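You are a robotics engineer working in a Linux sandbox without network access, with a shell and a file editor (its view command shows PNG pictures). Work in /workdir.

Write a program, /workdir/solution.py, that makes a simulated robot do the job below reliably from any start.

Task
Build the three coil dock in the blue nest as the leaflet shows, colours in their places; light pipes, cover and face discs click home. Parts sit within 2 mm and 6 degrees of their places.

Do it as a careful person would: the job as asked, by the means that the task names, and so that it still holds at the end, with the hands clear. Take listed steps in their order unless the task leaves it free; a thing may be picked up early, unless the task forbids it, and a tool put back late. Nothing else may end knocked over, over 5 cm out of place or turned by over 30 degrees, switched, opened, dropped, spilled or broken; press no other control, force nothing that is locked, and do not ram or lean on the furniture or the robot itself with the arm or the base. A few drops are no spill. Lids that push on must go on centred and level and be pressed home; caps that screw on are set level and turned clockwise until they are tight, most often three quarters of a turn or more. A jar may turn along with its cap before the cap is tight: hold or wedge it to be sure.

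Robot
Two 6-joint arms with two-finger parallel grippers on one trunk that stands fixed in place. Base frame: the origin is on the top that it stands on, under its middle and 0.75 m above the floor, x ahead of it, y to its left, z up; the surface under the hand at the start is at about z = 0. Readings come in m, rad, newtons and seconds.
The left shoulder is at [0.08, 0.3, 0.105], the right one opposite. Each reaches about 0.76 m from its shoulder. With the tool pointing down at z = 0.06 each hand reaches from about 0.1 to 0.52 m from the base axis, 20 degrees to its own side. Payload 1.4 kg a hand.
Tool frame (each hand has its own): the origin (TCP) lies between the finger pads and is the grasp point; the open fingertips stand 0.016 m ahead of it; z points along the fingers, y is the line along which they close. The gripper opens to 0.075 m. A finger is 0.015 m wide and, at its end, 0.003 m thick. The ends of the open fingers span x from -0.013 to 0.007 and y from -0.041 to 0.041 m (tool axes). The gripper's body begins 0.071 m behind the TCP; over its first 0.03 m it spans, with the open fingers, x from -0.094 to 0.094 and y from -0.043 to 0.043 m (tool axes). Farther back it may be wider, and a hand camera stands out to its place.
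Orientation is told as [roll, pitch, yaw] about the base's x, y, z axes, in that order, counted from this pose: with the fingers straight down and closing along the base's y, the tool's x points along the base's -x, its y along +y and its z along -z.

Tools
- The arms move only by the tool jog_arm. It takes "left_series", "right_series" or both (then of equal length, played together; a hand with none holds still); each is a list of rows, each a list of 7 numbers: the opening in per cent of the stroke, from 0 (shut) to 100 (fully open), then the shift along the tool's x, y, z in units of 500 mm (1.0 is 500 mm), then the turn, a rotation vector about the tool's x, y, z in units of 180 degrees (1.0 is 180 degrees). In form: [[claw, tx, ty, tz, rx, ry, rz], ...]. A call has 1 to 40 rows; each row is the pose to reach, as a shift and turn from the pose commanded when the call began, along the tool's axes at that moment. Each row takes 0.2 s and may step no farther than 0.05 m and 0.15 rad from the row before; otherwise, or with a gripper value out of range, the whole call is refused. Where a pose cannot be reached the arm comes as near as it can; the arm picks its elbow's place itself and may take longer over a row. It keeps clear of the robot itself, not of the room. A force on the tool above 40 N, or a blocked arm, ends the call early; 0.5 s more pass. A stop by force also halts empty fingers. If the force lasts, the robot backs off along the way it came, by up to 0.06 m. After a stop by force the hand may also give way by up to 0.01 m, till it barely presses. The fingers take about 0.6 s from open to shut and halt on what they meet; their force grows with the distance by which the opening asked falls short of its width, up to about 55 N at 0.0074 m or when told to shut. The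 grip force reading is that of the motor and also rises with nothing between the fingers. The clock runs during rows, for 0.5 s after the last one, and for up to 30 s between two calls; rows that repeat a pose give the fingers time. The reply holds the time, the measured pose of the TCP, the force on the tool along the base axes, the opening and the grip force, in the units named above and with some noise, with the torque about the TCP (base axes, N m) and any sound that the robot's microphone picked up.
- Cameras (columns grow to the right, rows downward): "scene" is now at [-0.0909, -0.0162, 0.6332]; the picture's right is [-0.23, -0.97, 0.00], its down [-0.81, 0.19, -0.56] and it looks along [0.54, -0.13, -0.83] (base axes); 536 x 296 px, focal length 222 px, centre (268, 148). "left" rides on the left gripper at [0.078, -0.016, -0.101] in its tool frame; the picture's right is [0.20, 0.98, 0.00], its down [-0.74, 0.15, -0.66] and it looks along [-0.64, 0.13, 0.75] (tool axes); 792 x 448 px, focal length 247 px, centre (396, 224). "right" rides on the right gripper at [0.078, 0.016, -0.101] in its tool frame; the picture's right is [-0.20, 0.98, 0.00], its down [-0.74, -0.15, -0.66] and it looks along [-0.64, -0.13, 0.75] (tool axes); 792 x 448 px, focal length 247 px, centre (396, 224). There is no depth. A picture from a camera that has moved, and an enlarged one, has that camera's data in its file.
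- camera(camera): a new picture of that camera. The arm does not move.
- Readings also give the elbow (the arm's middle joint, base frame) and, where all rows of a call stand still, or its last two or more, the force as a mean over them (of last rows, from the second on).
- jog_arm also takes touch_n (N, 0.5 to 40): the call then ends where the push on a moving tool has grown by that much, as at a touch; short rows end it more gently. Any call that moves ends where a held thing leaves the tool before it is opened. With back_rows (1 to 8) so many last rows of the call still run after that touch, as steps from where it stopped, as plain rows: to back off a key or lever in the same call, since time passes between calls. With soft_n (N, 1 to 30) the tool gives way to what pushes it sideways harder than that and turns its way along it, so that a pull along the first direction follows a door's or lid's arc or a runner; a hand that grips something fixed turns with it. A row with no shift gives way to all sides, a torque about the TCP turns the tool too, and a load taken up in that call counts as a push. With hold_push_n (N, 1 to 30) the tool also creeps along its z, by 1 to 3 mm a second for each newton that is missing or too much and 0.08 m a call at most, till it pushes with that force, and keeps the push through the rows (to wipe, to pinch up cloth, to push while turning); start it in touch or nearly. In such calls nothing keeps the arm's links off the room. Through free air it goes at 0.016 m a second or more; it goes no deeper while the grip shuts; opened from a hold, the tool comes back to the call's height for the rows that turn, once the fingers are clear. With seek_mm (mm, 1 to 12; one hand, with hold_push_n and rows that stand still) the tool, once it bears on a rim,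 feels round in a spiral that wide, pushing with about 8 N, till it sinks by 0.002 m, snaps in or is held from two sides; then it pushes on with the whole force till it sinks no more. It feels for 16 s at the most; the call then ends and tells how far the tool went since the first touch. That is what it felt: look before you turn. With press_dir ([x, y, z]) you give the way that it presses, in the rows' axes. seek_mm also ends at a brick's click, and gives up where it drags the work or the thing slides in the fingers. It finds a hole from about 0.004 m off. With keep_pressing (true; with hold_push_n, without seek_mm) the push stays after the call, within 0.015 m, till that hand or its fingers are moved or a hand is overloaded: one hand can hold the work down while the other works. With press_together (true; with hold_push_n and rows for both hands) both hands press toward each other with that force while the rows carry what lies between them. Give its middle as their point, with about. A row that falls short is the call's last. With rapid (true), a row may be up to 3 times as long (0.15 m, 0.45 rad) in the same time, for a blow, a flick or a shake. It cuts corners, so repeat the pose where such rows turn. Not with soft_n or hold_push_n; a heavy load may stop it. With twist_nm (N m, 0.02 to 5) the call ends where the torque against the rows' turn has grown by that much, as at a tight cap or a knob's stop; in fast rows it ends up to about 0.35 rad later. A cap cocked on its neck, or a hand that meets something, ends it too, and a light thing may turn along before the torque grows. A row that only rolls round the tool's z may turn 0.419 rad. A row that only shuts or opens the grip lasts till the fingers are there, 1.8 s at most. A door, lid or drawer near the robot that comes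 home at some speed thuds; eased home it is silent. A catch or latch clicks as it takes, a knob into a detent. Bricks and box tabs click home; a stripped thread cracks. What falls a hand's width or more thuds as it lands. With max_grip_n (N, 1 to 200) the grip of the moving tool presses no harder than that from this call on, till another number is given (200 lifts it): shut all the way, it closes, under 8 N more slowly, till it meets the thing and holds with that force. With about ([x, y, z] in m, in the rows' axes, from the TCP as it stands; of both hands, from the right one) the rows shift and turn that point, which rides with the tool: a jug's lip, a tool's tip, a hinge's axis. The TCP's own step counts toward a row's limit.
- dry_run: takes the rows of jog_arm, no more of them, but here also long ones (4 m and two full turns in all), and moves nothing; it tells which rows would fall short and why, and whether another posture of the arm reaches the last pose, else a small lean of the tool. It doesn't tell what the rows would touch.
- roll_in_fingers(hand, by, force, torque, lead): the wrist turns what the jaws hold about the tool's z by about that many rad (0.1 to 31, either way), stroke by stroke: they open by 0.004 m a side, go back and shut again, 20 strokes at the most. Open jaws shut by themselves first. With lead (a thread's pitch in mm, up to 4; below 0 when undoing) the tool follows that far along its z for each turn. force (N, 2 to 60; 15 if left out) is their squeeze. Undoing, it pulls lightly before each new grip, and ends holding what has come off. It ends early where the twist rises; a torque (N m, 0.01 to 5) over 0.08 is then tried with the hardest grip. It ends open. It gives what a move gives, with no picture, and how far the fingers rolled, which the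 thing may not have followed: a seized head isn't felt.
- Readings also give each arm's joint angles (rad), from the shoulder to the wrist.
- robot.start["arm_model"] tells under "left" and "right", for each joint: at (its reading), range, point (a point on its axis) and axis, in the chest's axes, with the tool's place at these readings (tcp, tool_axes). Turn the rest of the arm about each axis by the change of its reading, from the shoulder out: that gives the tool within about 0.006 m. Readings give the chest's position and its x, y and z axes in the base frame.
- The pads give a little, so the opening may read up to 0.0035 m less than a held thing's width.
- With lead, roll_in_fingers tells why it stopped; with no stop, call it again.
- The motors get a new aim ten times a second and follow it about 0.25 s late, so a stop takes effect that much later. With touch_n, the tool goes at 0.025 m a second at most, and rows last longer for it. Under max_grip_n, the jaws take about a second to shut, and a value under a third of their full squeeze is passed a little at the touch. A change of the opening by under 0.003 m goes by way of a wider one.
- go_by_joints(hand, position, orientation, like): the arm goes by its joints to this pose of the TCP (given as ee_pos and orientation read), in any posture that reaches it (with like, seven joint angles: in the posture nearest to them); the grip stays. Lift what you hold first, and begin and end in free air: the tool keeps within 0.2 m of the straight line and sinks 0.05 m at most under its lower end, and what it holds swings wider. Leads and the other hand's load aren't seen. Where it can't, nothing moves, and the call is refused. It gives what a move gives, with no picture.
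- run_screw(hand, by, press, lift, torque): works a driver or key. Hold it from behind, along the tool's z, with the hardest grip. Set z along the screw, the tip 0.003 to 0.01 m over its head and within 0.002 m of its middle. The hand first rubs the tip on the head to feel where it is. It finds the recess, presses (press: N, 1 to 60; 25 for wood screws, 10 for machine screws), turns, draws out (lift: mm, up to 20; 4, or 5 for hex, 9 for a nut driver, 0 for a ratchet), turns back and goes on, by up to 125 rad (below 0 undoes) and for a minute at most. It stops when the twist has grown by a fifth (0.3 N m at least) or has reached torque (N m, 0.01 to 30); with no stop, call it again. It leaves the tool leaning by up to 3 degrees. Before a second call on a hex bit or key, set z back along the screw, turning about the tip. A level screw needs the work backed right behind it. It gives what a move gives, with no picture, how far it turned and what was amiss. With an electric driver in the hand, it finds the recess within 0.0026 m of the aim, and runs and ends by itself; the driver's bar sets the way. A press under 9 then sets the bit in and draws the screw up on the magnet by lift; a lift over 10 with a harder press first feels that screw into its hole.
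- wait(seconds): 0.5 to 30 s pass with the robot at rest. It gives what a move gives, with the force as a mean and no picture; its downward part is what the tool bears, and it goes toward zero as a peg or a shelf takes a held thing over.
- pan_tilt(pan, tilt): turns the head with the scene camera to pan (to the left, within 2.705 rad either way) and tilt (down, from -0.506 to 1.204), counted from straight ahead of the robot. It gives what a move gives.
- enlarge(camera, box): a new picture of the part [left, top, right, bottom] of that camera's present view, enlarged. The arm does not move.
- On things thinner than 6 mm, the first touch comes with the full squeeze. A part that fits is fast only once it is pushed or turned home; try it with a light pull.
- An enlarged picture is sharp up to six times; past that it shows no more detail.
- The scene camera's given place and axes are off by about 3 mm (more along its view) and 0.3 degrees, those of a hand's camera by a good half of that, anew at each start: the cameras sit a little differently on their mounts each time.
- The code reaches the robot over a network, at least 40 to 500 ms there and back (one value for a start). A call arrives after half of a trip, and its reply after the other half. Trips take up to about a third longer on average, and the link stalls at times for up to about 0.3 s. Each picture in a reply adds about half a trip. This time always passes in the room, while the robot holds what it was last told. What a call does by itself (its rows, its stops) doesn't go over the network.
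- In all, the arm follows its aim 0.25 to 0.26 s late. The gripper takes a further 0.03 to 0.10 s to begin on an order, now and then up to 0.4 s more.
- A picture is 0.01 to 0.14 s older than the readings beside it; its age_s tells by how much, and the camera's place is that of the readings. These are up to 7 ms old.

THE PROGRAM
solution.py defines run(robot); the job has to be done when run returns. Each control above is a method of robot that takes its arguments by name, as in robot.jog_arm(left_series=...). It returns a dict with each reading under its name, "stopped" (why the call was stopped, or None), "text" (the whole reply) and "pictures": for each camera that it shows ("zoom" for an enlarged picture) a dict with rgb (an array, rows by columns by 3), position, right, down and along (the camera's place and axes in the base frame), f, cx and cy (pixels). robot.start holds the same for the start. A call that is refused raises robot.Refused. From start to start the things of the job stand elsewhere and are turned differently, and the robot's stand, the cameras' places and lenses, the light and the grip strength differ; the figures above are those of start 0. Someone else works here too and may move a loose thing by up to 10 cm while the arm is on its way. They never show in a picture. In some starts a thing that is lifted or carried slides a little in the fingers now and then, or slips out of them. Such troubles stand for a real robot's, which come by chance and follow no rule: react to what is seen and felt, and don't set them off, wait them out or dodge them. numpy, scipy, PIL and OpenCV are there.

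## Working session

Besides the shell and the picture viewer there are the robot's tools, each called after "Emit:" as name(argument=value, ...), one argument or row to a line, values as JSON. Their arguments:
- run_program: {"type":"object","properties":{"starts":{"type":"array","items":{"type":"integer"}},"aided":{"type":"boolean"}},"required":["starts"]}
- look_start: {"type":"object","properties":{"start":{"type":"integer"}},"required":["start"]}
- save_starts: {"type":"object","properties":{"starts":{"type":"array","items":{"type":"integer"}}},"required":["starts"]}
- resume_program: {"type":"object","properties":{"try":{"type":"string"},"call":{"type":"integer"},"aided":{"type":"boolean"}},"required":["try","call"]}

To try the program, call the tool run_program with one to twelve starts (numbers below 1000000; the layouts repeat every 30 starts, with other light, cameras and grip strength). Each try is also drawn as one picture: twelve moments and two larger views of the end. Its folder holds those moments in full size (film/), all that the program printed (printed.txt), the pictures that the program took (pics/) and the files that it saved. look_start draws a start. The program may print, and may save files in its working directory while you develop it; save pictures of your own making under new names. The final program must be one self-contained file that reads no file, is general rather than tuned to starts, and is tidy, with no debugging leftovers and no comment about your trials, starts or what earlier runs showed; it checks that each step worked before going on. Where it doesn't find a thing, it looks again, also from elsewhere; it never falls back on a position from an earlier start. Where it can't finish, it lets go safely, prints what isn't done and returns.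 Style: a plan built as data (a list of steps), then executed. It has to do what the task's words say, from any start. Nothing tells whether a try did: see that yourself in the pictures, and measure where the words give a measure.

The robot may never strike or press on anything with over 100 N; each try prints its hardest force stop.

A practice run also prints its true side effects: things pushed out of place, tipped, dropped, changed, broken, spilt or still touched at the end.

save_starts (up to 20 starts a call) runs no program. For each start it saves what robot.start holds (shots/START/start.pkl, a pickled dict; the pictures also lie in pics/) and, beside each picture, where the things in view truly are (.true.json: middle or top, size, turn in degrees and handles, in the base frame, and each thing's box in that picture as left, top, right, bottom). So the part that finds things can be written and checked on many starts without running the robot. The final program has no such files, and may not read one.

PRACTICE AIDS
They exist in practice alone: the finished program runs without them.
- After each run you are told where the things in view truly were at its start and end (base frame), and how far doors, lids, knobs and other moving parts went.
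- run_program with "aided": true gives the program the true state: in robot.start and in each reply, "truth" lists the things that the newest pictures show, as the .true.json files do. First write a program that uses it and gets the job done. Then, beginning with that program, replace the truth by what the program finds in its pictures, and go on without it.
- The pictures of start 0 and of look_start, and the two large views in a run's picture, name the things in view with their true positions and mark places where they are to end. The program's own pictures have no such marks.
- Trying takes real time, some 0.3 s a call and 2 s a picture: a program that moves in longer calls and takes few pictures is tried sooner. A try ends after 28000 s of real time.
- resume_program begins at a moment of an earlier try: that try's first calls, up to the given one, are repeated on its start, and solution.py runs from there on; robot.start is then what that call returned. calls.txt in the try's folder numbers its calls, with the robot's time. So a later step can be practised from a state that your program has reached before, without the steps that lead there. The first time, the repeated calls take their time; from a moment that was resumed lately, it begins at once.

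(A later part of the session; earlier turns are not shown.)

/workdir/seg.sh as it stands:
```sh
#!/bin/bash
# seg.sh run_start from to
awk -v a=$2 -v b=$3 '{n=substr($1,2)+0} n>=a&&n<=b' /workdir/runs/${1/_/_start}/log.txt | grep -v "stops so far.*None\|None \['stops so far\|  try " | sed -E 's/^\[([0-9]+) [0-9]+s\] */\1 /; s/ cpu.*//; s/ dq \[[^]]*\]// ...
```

```bash
cd /workdir && ./seg.sh 026_1003 186 420 140 | grep -v "nest \| move \|SCAN" | head -70
```

```text
186 see#88 right light pipe HELD OK 0.73 0.72 n=41 r(0.0 -0.1 -0.0) t(0.6 0.2 -0.3)
187 DROP light pipe [0.195, -0.051, 0.066]
188 grip right 20.7 -> 21.0 N 0.1
189 grip right 0.0 -> 0.0 N 0.1
189 PRINT Trouble: test drop.
191 grip right 15.0 -> 14.9 N 0.1
236 see#93 left light pipe OK 0.79 n=105 r(10.0 -3.0 0.0) t(-3.1 0.6 6.8)
236 SURVEYED missing []
236 things [('leaflet', 0.5, 0.06), ('nest', 0.3, -0.02), ('cover', 0.45, 0.29), ('ferrite', 0.23, -0.33), ('ferrite', 0.23, -0.26), ('heat 
236 TAKE light pipe [0.195, -0.052, 0.005] tilt 10 to [0.298, 0.012, 0.024] right grip 0 cost 0.4 pitch -0 yaw 60 -> 149
241 see#94 right light pipe FAIL 0.34 0.37 n=104 r(0.0 -0.3 -0.0) t(-8.1 -18.2 -0.1)
242 see#95 right light pipe FAIL 0.45 0.45 n=104 r(0.6 0.1 -0.0) t(-7.1 -17.6 -1.8)
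242 PRINT Trouble: the light pipe is not where it was seen.
287 see#100 left light pipe FAIL 0.66 n=105 r(1.7 8.1 -0.0) t(4.7 -5.0 -8.0)
287 see#101 left light pipe OK 0.79 n=105 r(11.0 -2.3 0.0) t(-2.9 5.3 5.2)
287 SURVEYED missing []
287 TAKE light pipe [0.195, -0.053, 0.004] tilt 11 to [0.299, 0.011, 0.024] right grip 0 cost 0.5 pitch -0 yaw 90 -> 149
292 see#102 right light pipe FAIL 0.60 0.60 n=105 r(-2.2 -1.1 -0.0) t(-1.4 -6.1 -5.0)
293 see#103 right light pipe FAIL 0.69 0.68 n=105 r(-1.5 -1.2 -0.0) t(-1.5 -6.5 -3.8)
293 PRINT Trouble: the light pipe is not where it was seen.
339 see#108 left light pipe OK 0.80 n=105 r(-1.7 -2.9 0.0) t(17.8 -9.9 -21.6)
339 SURVEYED missing []
339 TAKE light pipe [0.349, 0.04, 0.019] tilt 3 to [0.299, 0.011, 0.024] left grip 0 cost 0.6 pitch -0 yaw -120 -> -121
341 see#109 left light pipe OK 0.85 0.85 n=83 r(0.5 2.6 0.2) t(8.6 -4.1 -14.4)
341 TAKE light pipe [0.356, 0.036, 0.006] tilt 1 to [0.299, 0.011, 0.024] left grip 0 cost 0.8 pitch -0 yaw -30 -> 14
343 see#110 left light pipe OK 0.87 n=89 r(0.4 -0.6 -0.1) t(0.7 -1.4 -2.4)
345 see#111 left light pipe OK 0.84 n=90 r(0.3 -0.5 -0.1) t(0.1 -1.0 -2.3)
347 see#112 left light pipe OK 0.85 n=70 r(0.4 -0.1 -0.0) t(1.6 -0.7 -3.0)
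349 grip left 0.0 -> 8.5 N 31.7
351 see#113 left light pipe HELD OK 0.87 n=48 r(0.6 0.2 0.0) t(1.2 -0.5 -1.9)
353 see#115 left light pipe HELD OK 0.91 n=47 r(0.2 -0.0 0.0) t(0.7 -0.2 -1.2)
355 see#117 left light pipe HELD OK 0.92 n=47 r(0.4 0.0 0.0) t(0.6 -0.2 -0.9)
357 see#119 left light pipe HELD OK 0.91 n=47 r(0.3 -0.0 0.0) t(0.5 -0.1 -0.9)
358 !! jog_arm None ['heard: snap']
358 INSERT light pipe True clicks 1/1 r(0.1 -0.0 0.0) t(-0.2 0.3 0.6)
359 grip left 18.0 -> 17.7 N 0.0
362 see#121 left light pipe OK 0.90 n=80 r(-0.1 -0.2 -0.0) t(-0.9 0.4 2.6)
362 CHECK light pipe r(-0.1 -0.1 -0.0) t(0.1 0.0 0.6)
362 TAKE light pipe [0.406, 0.034, -0.0] tilt 0 to [0.299, -0.063, 0.024] left grip 0 cost 0.7 pitch -0 yaw -136 -> -166
365 see#122 left light pipe OK 0.88 n=104 r(-0.9 0.5 -0.1) t(-1.3 -0.6 2.4)
367 see#123 left light pipe OK 0.87 n=104 r(-0.7 0.4 -0.0) t(-0.3 0.0 1.1)
369 see#124 left light pipe OK 0.86 n=104 r(-0.7 0.4 -0.0) t(-0.2 -0.2 0.2)
371 grip left 0.0 -> 9.0 N 34.0
373 see#125 left light pipe HELD OK 0.87 n=47 r(0.0 0.1 -0.1) t(-0.3 -0.5 1.1)
375 see#127 left light pipe HELD OK 0.91 n=49 r(0.1 0.3 0.0) t(0.2 0.3 0.6)
377 see#129 left light pipe HELD OK 0.90 n=49 r(0.0 0.2 0.0) t(0.1 0.1 0.2)
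379 see#131 left light pipe HELD OK 0.90 n=47 r(-0.3 0.1 0.0) t(0.1 0.1 0.2)
381 see#133 left light pipe HELD OK 0.92 n=42 r(-0.3 -0.1 0.0) t(0.1 0.1 0.2)
383 see#135 left light pipe HELD OK 0.92 n=42 r(-0.0 0.1 0.0) t(0.1 0.1 0.2)
385 see#137 left light pipe HELD OK 0.91 n=42 r(-0.2 0.0 0.0) t(0.1 0.1 0.3)
388 !! jog_arm None ['heard: snap']
388 INSERT light pipe True clicks 2/2 r(-0.0 -0.0 -0.0) t(-0.4 -0.1 -0.6)
389 grip left 18.0 -> 17.4 N 0.2
392 see#139 left light pipe OK 0.86 n=80 r(-0.8 0.4 0.0) t(0.7 1.1 2.5)
392 CHECK light pipe r(-0.4 0.2 0.0) t(0.1 0.1 0.3)
392 TAKE light pipe [0.36, 0.035, 0.0] tilt 0 to [0.298, -0.137, 0.024] right grip 0 cost 0.9 pitch 8 yaw -1 -> 29
397 see#140 right light pipe FAIL 0.30 0.37 n=105 r(2.0 -0.4 -0.1) t(31.7 25.2 -1.8)
398 see#141 right light pipe FAIL 0.36 0.43 n=105 r(1.3 -0.4 -0.0) t(29.1 24.9 3.2)
398 PRINT Trouble: the light pipe is not where it was seen.
```

```bash
cd /workdir && ./seg.sh 026_1003 398 640 140 | grep -v "nest \| move \|SCAN" | head -40; echo ==== 129; awk '/TAKE light pipe \[0.1[23]/{f=1} f' runs/026_start129/log.txt | grep -v "nest OK" | sed -E 's/^\[([0-9]+) [0-9]+s\] */\1 /; s/ cpu.*//; s/  +/ /g' | cut -c1-170 | head -60
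```

```text
398 see#141 right light pipe FAIL 0.36 0.43 n=105 r(1.3 -0.4 -0.0) t(29.1 24.9 3.2)
398 PRINT Trouble: the light pipe is not where it was seen.
447 see#146 left light pipe OK 0.79 n=105 r(15.7 -10.1 0.0) t(4.6 7.6 8.4)
447 SURVEYED missing []
447 TAKE light pipe [0.195, -0.052, 0.006] tilt 18 to [0.298, -0.137, 0.024] right grip 0 cost 0.3 pitch -0 yaw 60 -> 29
452 see#147 right light pipe FAIL 0.36 0.37 n=104 r(-0.9 -0.0 0.0) t(-7.4 -17.9 0.6)
453 see#148 right light pipe FAIL 0.47 0.48 n=105 r(0.5 -0.3 0.0) t(-6.5 -17.1 -1.2)
453 PRINT Trouble: the light pipe is not where it was seen.
462 see#150 right light pipe OK 0.83 n=105 r(-2.8 4.0 0.0) t(-2.7 -1.0 0.1)
462 SURVEYED missing []
462 TAKE light pipe [0.288, -0.067, 0.036] tilt 5 to [0.298, -0.137, 0.024] right grip 0 cost 0.8 pitch -0 yaw 15 -> 29
464 see#151 right light pipe OK 0.77 0.78 n=104 r(0.4 1.8 0.0) t(4.2 2.5 -4.8)
466 see#152 right light pipe OK 0.70 n=103 r(0.5 0.8 0.1) t(0.4 0.7 -2.2)
468 see#153 right light pipe OK 0.70 n=101 r(1.1 0.7 0.1) t(0.8 0.7 -3.4)
470 grip right 0.0 -> 8.4 N 33.6
471 !! jog_arm None ['heard: pop']
472 see#154 right light pipe HELD OK 0.62 0.81 n=42 r(1.2 -6.6 0.0) t(5.3 1.4 -3.7)
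474 see#156 right light pipe HELD OK 0.91 n=41 r(-0.4 -0.2 -0.0) t(0.2 -0.0 -0.5)
476 see#158 right light pipe HELD OK 0.91 n=41 r(-0.2 -0.1 0.0) t(-0.1 -0.0 0.1)
477 !! jog_arm None ['heard: snap']
477 INSERT light pipe True clicks 2/3 r(-0.1 -0.0 -0.0) t(-1.0 0.4 0.9)
478 grip right 18.0 -> 17.6 N 0.2
481 see#160 right light pipe OK 0.91 n=78 r(-0.0 -0.7 -0.0) t(-0.6 -0.1 1.0)
481 CHECK light pipe r(-0.0 -0.3 -0.0) t(-0.2 -0.0 -0.0)
481 PRESS light pipe 113 0
489 PRESS light pipe 39 0
497 PRESS light pipe -35 0
505 PRESS light pipe 113 0
513 PRESS light pipe 39 0
521 PRESS light pipe -35 0
532 see#168 right light pipe OK 0.86 n=76 r(-0.2 0.4 -0.0) t(-0.5 0.1 0.3)
532 CHECK light pipe r(-0.1 0.2 0.0) t(-0.1 0.1 -0.2)
532 PRINT A click was not heard with the light pipe, though all was pressed again.
532 TAKE heat sink [0.419, -0.455, 0.0] tilt 0 to [0.3, 0.048, 0.024] right grip 0 cost 1.2 pitch 8 yaw -19 -> 59
534 see#169 right heat sink OK 0.93 n=156 r(-0.9 0.6 0.2) t(-3.8 -3.9 -1.3)
536 see#170 right heat sink OK 0.89 n=156 r(-0.7 0.1 0.0) t(-0.5 -0.1 -0.2)
538 see#171 right heat sink OK 0.87 n=156 r(-0.6 0.1 -0.1) t(-0.6 -0.4 -0.0)
542 grip right 0.0 -> 32.0 N 16.1
544 see#172 right heat sink HELD OK 0.88 n=139 r(-0.9 0.1 2.3) t(1.5 -0.6 1.6)
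547 see#174 right heat sink HELD OK 0.95 n=139 r(-0.1 0.0 0.2) t(-0.3 0.1 0.4)
==== 129
202 TAKE light pipe [0.123, 0.339, 0.0] tilt 0 to [0.294, 0.123, 0.023] left grip 2 cost 7.4 pitch -8 yaw 0 -> -44
204 move left n=40 at [119.3 343.5 63.5] err [-1.8 -0.1 0.5] dq [-7 -3 2 6 2 -8] F [1. 1. 0.] w 39.7
205 see#113 left light pipe OK 0.84 0.83 n=104 r(0.1 0.7 0.0) t(-2.8 -1.3 1.3)
206 !! jog_arm None ["left hand out of reach, approached as far as the arm can: row 3 (row 3: the arm would meet the robot's body; short by 0.006 m and 0.0 rad)"]
206 move left n=6 at [119.8 343.5 57.2] err [-1.2 0.2 11.2] dq [ -8 -25 -31 55 0 -9] F [0. 0. 0.] w 22.1
207 see#114 left light pipe OK 0.82 n=102 r(0.4 0.2 0.0) t(-0.6 0.4 0.9)
208 !! jog_arm None ["left hand out of reach, approached as far as the arm can: row 1 (row 1: the arm would meet the robot's body; short by 0.005 m and 0.0 rad)"]
208 move left n=9 at [120.2 343.4 56.8] err [-0.8 0.1 25.8] dq [ -7 -51 -74 127 -2 -10] F [-1. 0. 0.] w 19.4
209 see#115 left light pipe OK 0.81 n=94 r(0.2 0.1 0.0) t(-0.5 0.4 1.3)
210 !! jog_arm None ["left hand out of reach, approached as far as the arm can: row 1 (row 1: the arm would meet the robot's body; short by 0.007 m and 0.0 rad)"]
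210 move left n=6 at [120.2 343.3 56.7] err [-0.7 -0. 25.7] dq [ -7 -50 -74 127 -2 -10] F [-0. 0. 0.] w 19.4
211 !! jog_arm None ["left hand out of reach, approached as far as the arm can: row 1 (row 1: the arm would meet the robot's body; short by 0.007 m and 0.0 rad)"]
211 move left n=6 at [120.3 343.3 56.8] err [-0.6 -0. 25.8] dq [ -7 -50 -74 127 -3 -10] F [-1. 0. -0.] w 19.4
212 !! jog_arm None ["left hand out of reach, approached as far as the arm can: row 1 (row 1: the arm would meet the robot's body; short by 0.007 m and 0.0 rad)"]
212 move left n=6 at [120.3 343.3 56.8] err [-0.6 -0. 25.8] dq [ -7 -50 -74 127 -3 -10] F [ 0. -0. -0.] w 19.4
212 PRINT Trouble: the fingers do not get down beside the light pipe.
214 move left n=10 at [121.2 343.5 86.5] err [ 0.8 0.1 -0.3] dq [ 3 1 0 -4 -1 5] F [ 0. 0. -1.] w 19.4
214 TAKE light pipe [0.122, 0.338, 0.0] tilt 0 to [0.294, 0.123, 0.023] left grip 2 cost 9.4 pitch -8 yaw 0 -> -44
216 move left n=26 at [121. 343.1 63.6] err [ 0.1 -0.2 0.6] dq [ 8 -1 -2 2 3 3] F [0. 0. 0.] w 39.6
217 see#116 left light pipe OK 0.85 n=104 r(0.2 0.3 0.0) t(-1.3 -0.3 1.3)
218 !! jog_arm None ["left hand out of reach, approached as far as the arm can: row 3 (row 3: the arm would meet the robot's body; short by 0.005 m and 0.0 rad)"]
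218 move left n=6 at [121. 342.7 56.4] err [ 0.1 -0.6 10.3] dq [ 6 -13 -32 50 0 0] F [-1. 0. 1.] w 23.9
219 see#117 left light pipe OK 0.82 n=104 r(0.3 0.1 -0.0) t(-0.1 -0.4 0.7)
220 !! jog_arm None ["left hand out of reach, approached as far as the arm can: row 1 (row 1: the arm would meet the robot's body; short by 0.005 m and 0.0 rad)"]
220 move left n=9 at [120.9 343.3 56.2] err [-0.1 0.2 25. ] dq [ 1 -42 -75 123 1 -2] F [-1. -0. -2.] w 20.5
221 see#118 left light pipe OK 0.81 n=98 r(0.2 0.1 0.0) t(-0.4 0.3 0.8)
222 !! jog_arm None ["left hand out of reach, approached as far as the arm can: row 1 (row 1: the arm would meet the robot's body; short by 0.007 m and 0.0 rad)"]
222 move left n=6 at [121. 343.2 56.1] err [ 0.1 0.1 25. ] dq [ 1 -41 -75 122 0 -2] F [ 0. -0. -0.] w 20.5
223 !! jog_arm None ["left hand out of reach, approached as far as the arm can: row 1 (row 1: the arm would meet the robot's body; short by 0.007 m and 0.0 rad)"]
223 move left n=6 at [121. 343.2 56.1] err [ 0.1 0.1 25. ] dq [ 1 -41 -75 122 0 -2] F [0. 0. 0.] w 20.5
224 !! jog_arm None ["left hand out of reach, approached as far as the arm can: row 1 (row 1: the arm would meet the robot's body; short by 0.007 m and 0.0 rad)"]
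224 move left n=6 at [121. 343.2 56.1] err [ 0.1 0.1 25. ] dq [ 1 -41 -75 122 0 -2] F [ 0. 0. -1.] w 20.5
224 PRINT Trouble: the fingers do not get down beside the light pipe.
226 move left n=10 at [121.3 343.6 86.5] err [0.2 0.4 0.4] dq [-3 -9 0 -1 0 0] F [ 1. 0. -2.] w 20.5
226 TAKE light pipe [0.122, 0.338, 0.0] tilt 0 to [0.2, 0.16, 0.0] left grip 2 cost 12.5 pitch -30 yaw -44 -> -135
229 move left n=40 at [145.2 338.4 59.5] err [-1.4 -0.4 1. ] dq [-1 -2 1 5 -2 4] F [ 0. -0. 0.] w 40.5
230 see#119 left light pipe OK 0.92 n=104 r(-0.1 0.9 0.0) t(-1.9 0.5 2.5)
231 move left n=6 at [135.7 339.9 45.4] err [-0.7 -0. 0.4] dq [-4 5 -2 5 -3 -4] F [ 0. -0. 1.] w 20.8
232 see#120 left light pipe OK 0.89 n=103 r(-0.2 0.5 -0.0) t(-0.0 0.3 1.7)
233 move left n=6 at [127.2 341.2 33.7] err [-0.4 0.4 0.7] dq [-3 1 -1 4 2 2] F [-1. -0. -0.] w 20.8
234 see#121 left light pipe OK 0.90 n=104 r(-0.0 0.5 -0.0) t(-0.3 0.1 1.0)
235 grip left 0.0 -> 8.7 N 31.6
236 move left n=10 at [146.2 340.7 60.1] err [ 0.6 -0.1 -0.3] dq [ 2 1 -1 -2 1 3] F [-0. -0. -1.] w 8.5
237 see#122 left light pipe HELD OK 0.88 n=39 r(-2.4 -2.7 0.0) t(0.0 0.1 -0.2)
237 SETDOWN
239 move left n=48 at [185.9 152.2 52.5] err [-0.6 0.4 0. ] dq [ 1 -1 1 1 -2 1] F [ 0. 0. -0.] w 8.5
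240 see#123 left light pipe HELD OK 0.89 n=39 r(-0.6 -1.1 0.0) t(0.1 0.1 0.1)
241 move left n=11 push 4 at [193.3 162.1 36.4] err [0.7 1.7 0.8] dq [-2 3 0 7 5 -1] F [-2. -1. 6.] w 8.5
242 grip left 18.0 -> 17.3 N 0.0
243 move left n=9 at [185.2 146. 54. ] err [ 0.4 -0.5 0.2] dq [ 3 -2 2 -3 5 -1] F [ 0. -0. -1.] w 17.3
243 TAKE light pipe [0.194, 0.164, 0.001] tilt 1 to [0.294, 0.123, 0.023] left grip 0 cost 0.4 pitch -0 yaw -4 -> -44
244 move left n=34 at [191.1 164.4 62.7] err [-0.5 0.4 -0.7] dq [-2 0 3 -1 -2 0] F [ 0. -1. 1.] w 39.8
245 see#124 left light pipe OK 0.92 n=105 r(-0.1 -1.1 0.0) t(-0.5 0.2 0.8)
246 move left n=6 at [192.3 164.7 46.8] err [ 0.6 -0.1 0. ] dq [-3 7 -5 3 -2 -2] F [ 0. -1. 1.] w 20.6
247 see#125 left light pipe OK 0.88 n=105 r(-0.2 -0.1 -0.0) t(0.1 -0.2 0.1)
248 move left n=7 at [191.8 164. 27.6] err [ 0.1 -0.7 -0.1] dq [ 4 0 0 -2 3 5] F [0. 0. 1.] w 20.6
249 see#126 left light pipe OK 0.83 n=105 r(-0.3 -0.0 0.1) t(-0.1 1.3 -1.3)
250 move left n=2 at [191.6 165. 27.9] err [-0.4 0.1 0.5] dq [ 0 -3 1 1 -2 -1] F [ 0. -0. -0.] w 20.6
251 grip left 0.0 -> 9.1 N 31.6
252 move left n=12 at [191.7 164.9 64.2] err [ 0.2 -0. 0.4] dq [ 0 0 -2 1 0 -2] F [ 0. 0. -1.] w 9.1
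```

```bash
cd /workdir && ./seg.sh 026_123 0 260 140 | grep  "SCAN\|try\|SURV\|TAKE\|see.*OK" | grep -v "nest " | cut -c1-100 | awk '/SCAN/{printf "%s;", $0; next} {print}' | head -50; echo; grep -n -B12 "did not close" runs/026_start109/log.txt | sed -E 's/^[0-9]+.\[([0-9]+) [0-9]+s\] */\1 /; s/ cpu.*//; s/ dq \[[^]]*\]//; s/  +/ /g' | cut -c1-150
```

```text
23 SCAN 1 scene 11;23 see#1 scene leaflet OK 0.97 n=138 r(-0.3 0.1 0.6) t(0.4 -2.5 0.2)
23 see#3 scene cover OK 0.96 n=427 r(0.1 -0.1 0.1) t(0.9 -0.3 -0.7)
23 see#4 scene floor OK 0.91 n=507 r(-6.2 -0.9 0.7) t(1.8 -2.5 -1.8)
23 see#5 scene board OK 0.90 n=399 r(0.4 0.2 0.6) t(-2.2 -0.0 -0.1)
23 see#6 scene ferrite OK 0.96 n=66 r(0.0 0.6 0.0) t(4.3 0.4 -0.9)
23 see#7 scene ferrite OK 0.96 n=66 r(0.1 0.7 0.0) t(4.1 1.1 -0.6)
23 see#8 scene ferrite OK 0.96 n=66 r(0.1 0.7 0.0) t(5.1 0.7 -1.0)
23 see#9 scene fan OK 0.95 n=106 r(0.2 0.0 -4.4) t(3.5 3.8 -1.5)
23 see#10 scene yellow coil OK 0.95 n=130 r(0.6 0.1 0.0) t(4.7 -1.2 -4.1)
23 see#11 scene blue coil OK 0.95 n=130 r(0.2 -0.0 0.0) t(3.0 -0.2 -2.0)
23 see#12 scene heat sink OK 0.95 n=156 r(-0.1 -0.0 5.5) t(1.0 1.7 1.9)
23 see#13 scene heat sink OK 0.95 n=156 r(-0.0 -0.1 -4.9) t(1.1 1.4 1.3)
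23 see#14 scene heat sink OK 0.95 n=156 r(-0.1 -0.2 1.2) t(-0.5 2.1 1.3)
23 see#15 scene pink face disc OK 0.94 n=137 r(-0.2 -0.3 -0.0) t(-1.1 1.9 3.4)
23 see#16 scene red coil OK 0.94 n=130 r(0.1 0.3 0.0) t(2.7 0.6 -4.1)
23 see#17 scene black face disc OK 0.93 n=87 r(0.2 0.1 -0.0) t(1.7 -2.1 -4.1)
23 see#18 scene light pipe OK 0.91 n=105 r(-0.2 -0.3 0.0) t(1.9 0.4 -0.2)
23 see#19 scene light pipe OK 0.90 n=105 r(-0.0 -0.2 -0.0) t(1.0 1.4 0.3)
23 see#20 scene light pipe OK 0.89 n=105 r(0.2 -0.1 -0.0) t(0.8 1.4 0.8)
37 SCAN 2 scene 12;47 SCAN 3 right 6;54 SCAN 4 right 6;61 SCAN 5 right 5;69 SCAN 6 left 4;77 SCAN 7 left 6;86 SCAN 8 right 6;94 SCAN 9 left 6;102 SCAN 10 right 6;110 SCAN 11 left 6;117 SCAN 12 right 4;127 SCAN 13 left 6;135 SCAN 14 left 6;144 SCAN 15 right 6;152 SCAN 16 left 6;161 SCAN 17 right 6;171 SCAN 18 left 6;177 SCAN 19 right 3;186 SCAN 20 left 6;186 SURVEYED missing ['grey face disc']
186 TAKE floor [0.229, 0.192, 0.004] tilt 6 to [0.3, 0.126, 0.01] left grip 0 cost 0.2 pitch -0 yaw 
189 see#42 left floor OK 0.84 0.85 n=314 r(0.9 1.5 -0.4) t(-0.5 1.1 3.5)
192 see#43 left floor OK 0.84 n=314 r(0.1 0.3 -0.2) t(-0.5 0.3 1.0)
194 see#44 left floor OK 0.82 n=288 r(0.1 0.2 -0.3) t(-1.2 0.0 0.8)
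199 see#45 left floor HELD OK 0.87 n=268 r(0.3 1.3 0.5) t(-0.4 -0.6 1.4)
202 see#47 left floor HELD OK 0.85 n=267 r(0.0 0.1 -0.0) t(-0.1 0.1 0.5)
204 see#49 left floor HELD OK 0.86 n=267 r(0.0 0.1 0.0) t(-0.2 0.2 0.5)
206 see#51 left floor HELD OK 0.86 n=268 r(0.0 0.2 -0.0) t(-0.3 0.3 0.7)
208 see#53 left floor HELD OK 0.87 n=267 r(0.0 0.2 -0.0) t(-0.3 0.2 0.7)
211 see#55 left floor HELD OK 0.84 0.90 n=219 r(0.0 0.1 0.1) t(-0.1 0.1 0.5)
215 see#57 left floor OK 0.91 n=294 r(-0.5 -0.0 -0.0) t(0.2 -0.3 0.1)
215 TAKE board [0.31, 0.454, 0.013] tilt 0 to [0.3, 0.127, 0.022] left grip 0 cost 0.6 pitch -0 yaw 
217 see#58 left board OK 0.90 n=315 r(-0.6 0.1 -0.2) t(-0.7 -1.2 -0.5)
220 see#59 left board OK 0.90 n=314 r(-0.3 0.1 -0.1) t(-0.0 0.2 0.1)
222 see#60 left board OK 0.90 n=286 r(-0.1 0.0 0.0) t(0.3 0.1 -0.1)
225 see#61 left board HELD OK 0.89 n=274 r(-0.2 -0.1 0.1) t(-0.6 0.1 0.1)
230 see#64 left board HELD OK 0.90 n=275 r(-0.1 0.1 0.0) t(-0.1 -0.0 0.1)
232 see#66 left board HELD OK 0.90 n=275 r(-0.0 0.0 0.0) t(-0.1 -0.0 0.1)
234 see#68 left board HELD OK 0.90 n=275 r(-0.0 0.0 0.0) t(-0.1 -0.0 0.1)
236 see#70 left board HELD OK 0.90 n=249 r(-0.0 0.0 0.0) t(-0.1 -0.0 0.1)
238 see#72 left board HELD OK 0.90 n=246 r(0.0 0.0 0.0) t(-0.1 0.0 0.2)
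242 see#74 left board OK 0.91 n=290 r(-0.1 0.2 -0.0) t(-0.8 -0.6 0.9)
243 TAKE fan [0.413, -0.333, 0.0] tilt 0 to [0.4, -0.0, 0.0] right grip 0 cost 3.3 pitch -0 yaw -39 
247 see#75 right fan OK 0.89 n=106 r(0.3 0.9 -0.5) t(-3.4 2.2 -0.1)
249 see#76 right fan OK 0.89 n=106 r(0.1 0.4 -0.0) t(0.3 0.8 0.5)
251 see#77 right fan OK 0.91 n=106 r(-0.0 0.3 0.3) t(0.2 0.7 0.4)
255 see#78 right fan HELD OK 0.90 n=76 r(-0.6 -0.2 -0.1) t(0.0 -1.7 0.6)
257 see#79 right fan HELD OK 0.93 n=77 r(-0.3 -0.1 -0.0) t(-0.0 -0.2 -0.1)
260 TAKE fan [0.401, -0.003, -0.001] tilt 0 to [0.301, 0.241, 0.024] left grip 0 cost 0.8 pitch -0 y

351 move left n=3 at [296.6 237.3 71.5] err [ 1.5 -0.5 0.7] F [ 1. -1. -0.] w 51.4
351 TAKE ferrite [0.246, -0.148, 0.013] tilt 1 to [0.298, 0.162, 0.033] left grip 0 cost 0.7 pitch -8 yaw 47 -> -58
353 move left n=53 at [ 244.4 -149.6 52.8] err [-0.8 -0.5 -1.7] F [ 0. -2. 0.] w 73.7
354 see#201 left ferrite OK 0.92 n=66 r(-0.6 -0.3 -0.1) t(-2.7 -1.3 7.8)
355 move left n=4 at [ 241.5 -147.7 39.7] err [-1.4 0.3 -2. ] F [ 0. 0. -0.] w 55.7
356 see#202 left ferrite OK 0.91 n=65 r(-0.1 -0.1 -0.0) t(-0.4 -0.1 1.1)
357 move left n=4 at [ 243.5 -147.6 29.5] err [ 0.8 0.2 -1.6] F [-0. -1. 2.] w 58.3
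358 see#203 left ferrite OK 0.92 n=66 r(-0.0 -0.2 -0.0) t(-0.2 -0.8 0.7)
359 move left n=2 at [ 241.8 -148. 28.9] err [-1. -0.1 -2. ] F [ 0. -0. -1.] w 53.9
360 move left n=2 at [ 243.2 -147.7 32.3] err [0.4 0.2 1.3] F [ 1. -2. -0.] w 53.9
361 grip left 0.0 -> 0.8 N 0.0
362 grip left 54.0 -> 53.1 N 0.1
362 PRINT Trouble: the fingers did not close on the ferrite.
```

```bash
cd /workdir && ls && wc -l src/*.py
```

```text
__pycache__
build.sh
dev.py
ed.py
exp
hooks
ov.py
pics
runs
seg.sh
shots
solution.py
src
start0
stats.py
sum.py
tile.py
view
   109 src/00_head.py
   182 src/10_shape.py
   183 src/20_fit.py
   108 src/22_chart.py
   173 src/25_parts.py
   147 src/27_plan.py
    59 src/30_arm.py
    72 src/40_belief.py
   252 src/50_robot.py
   272 src/60_room.py
   274 src/70_scene.py
   395 src/80_work.py
  2226 total
```

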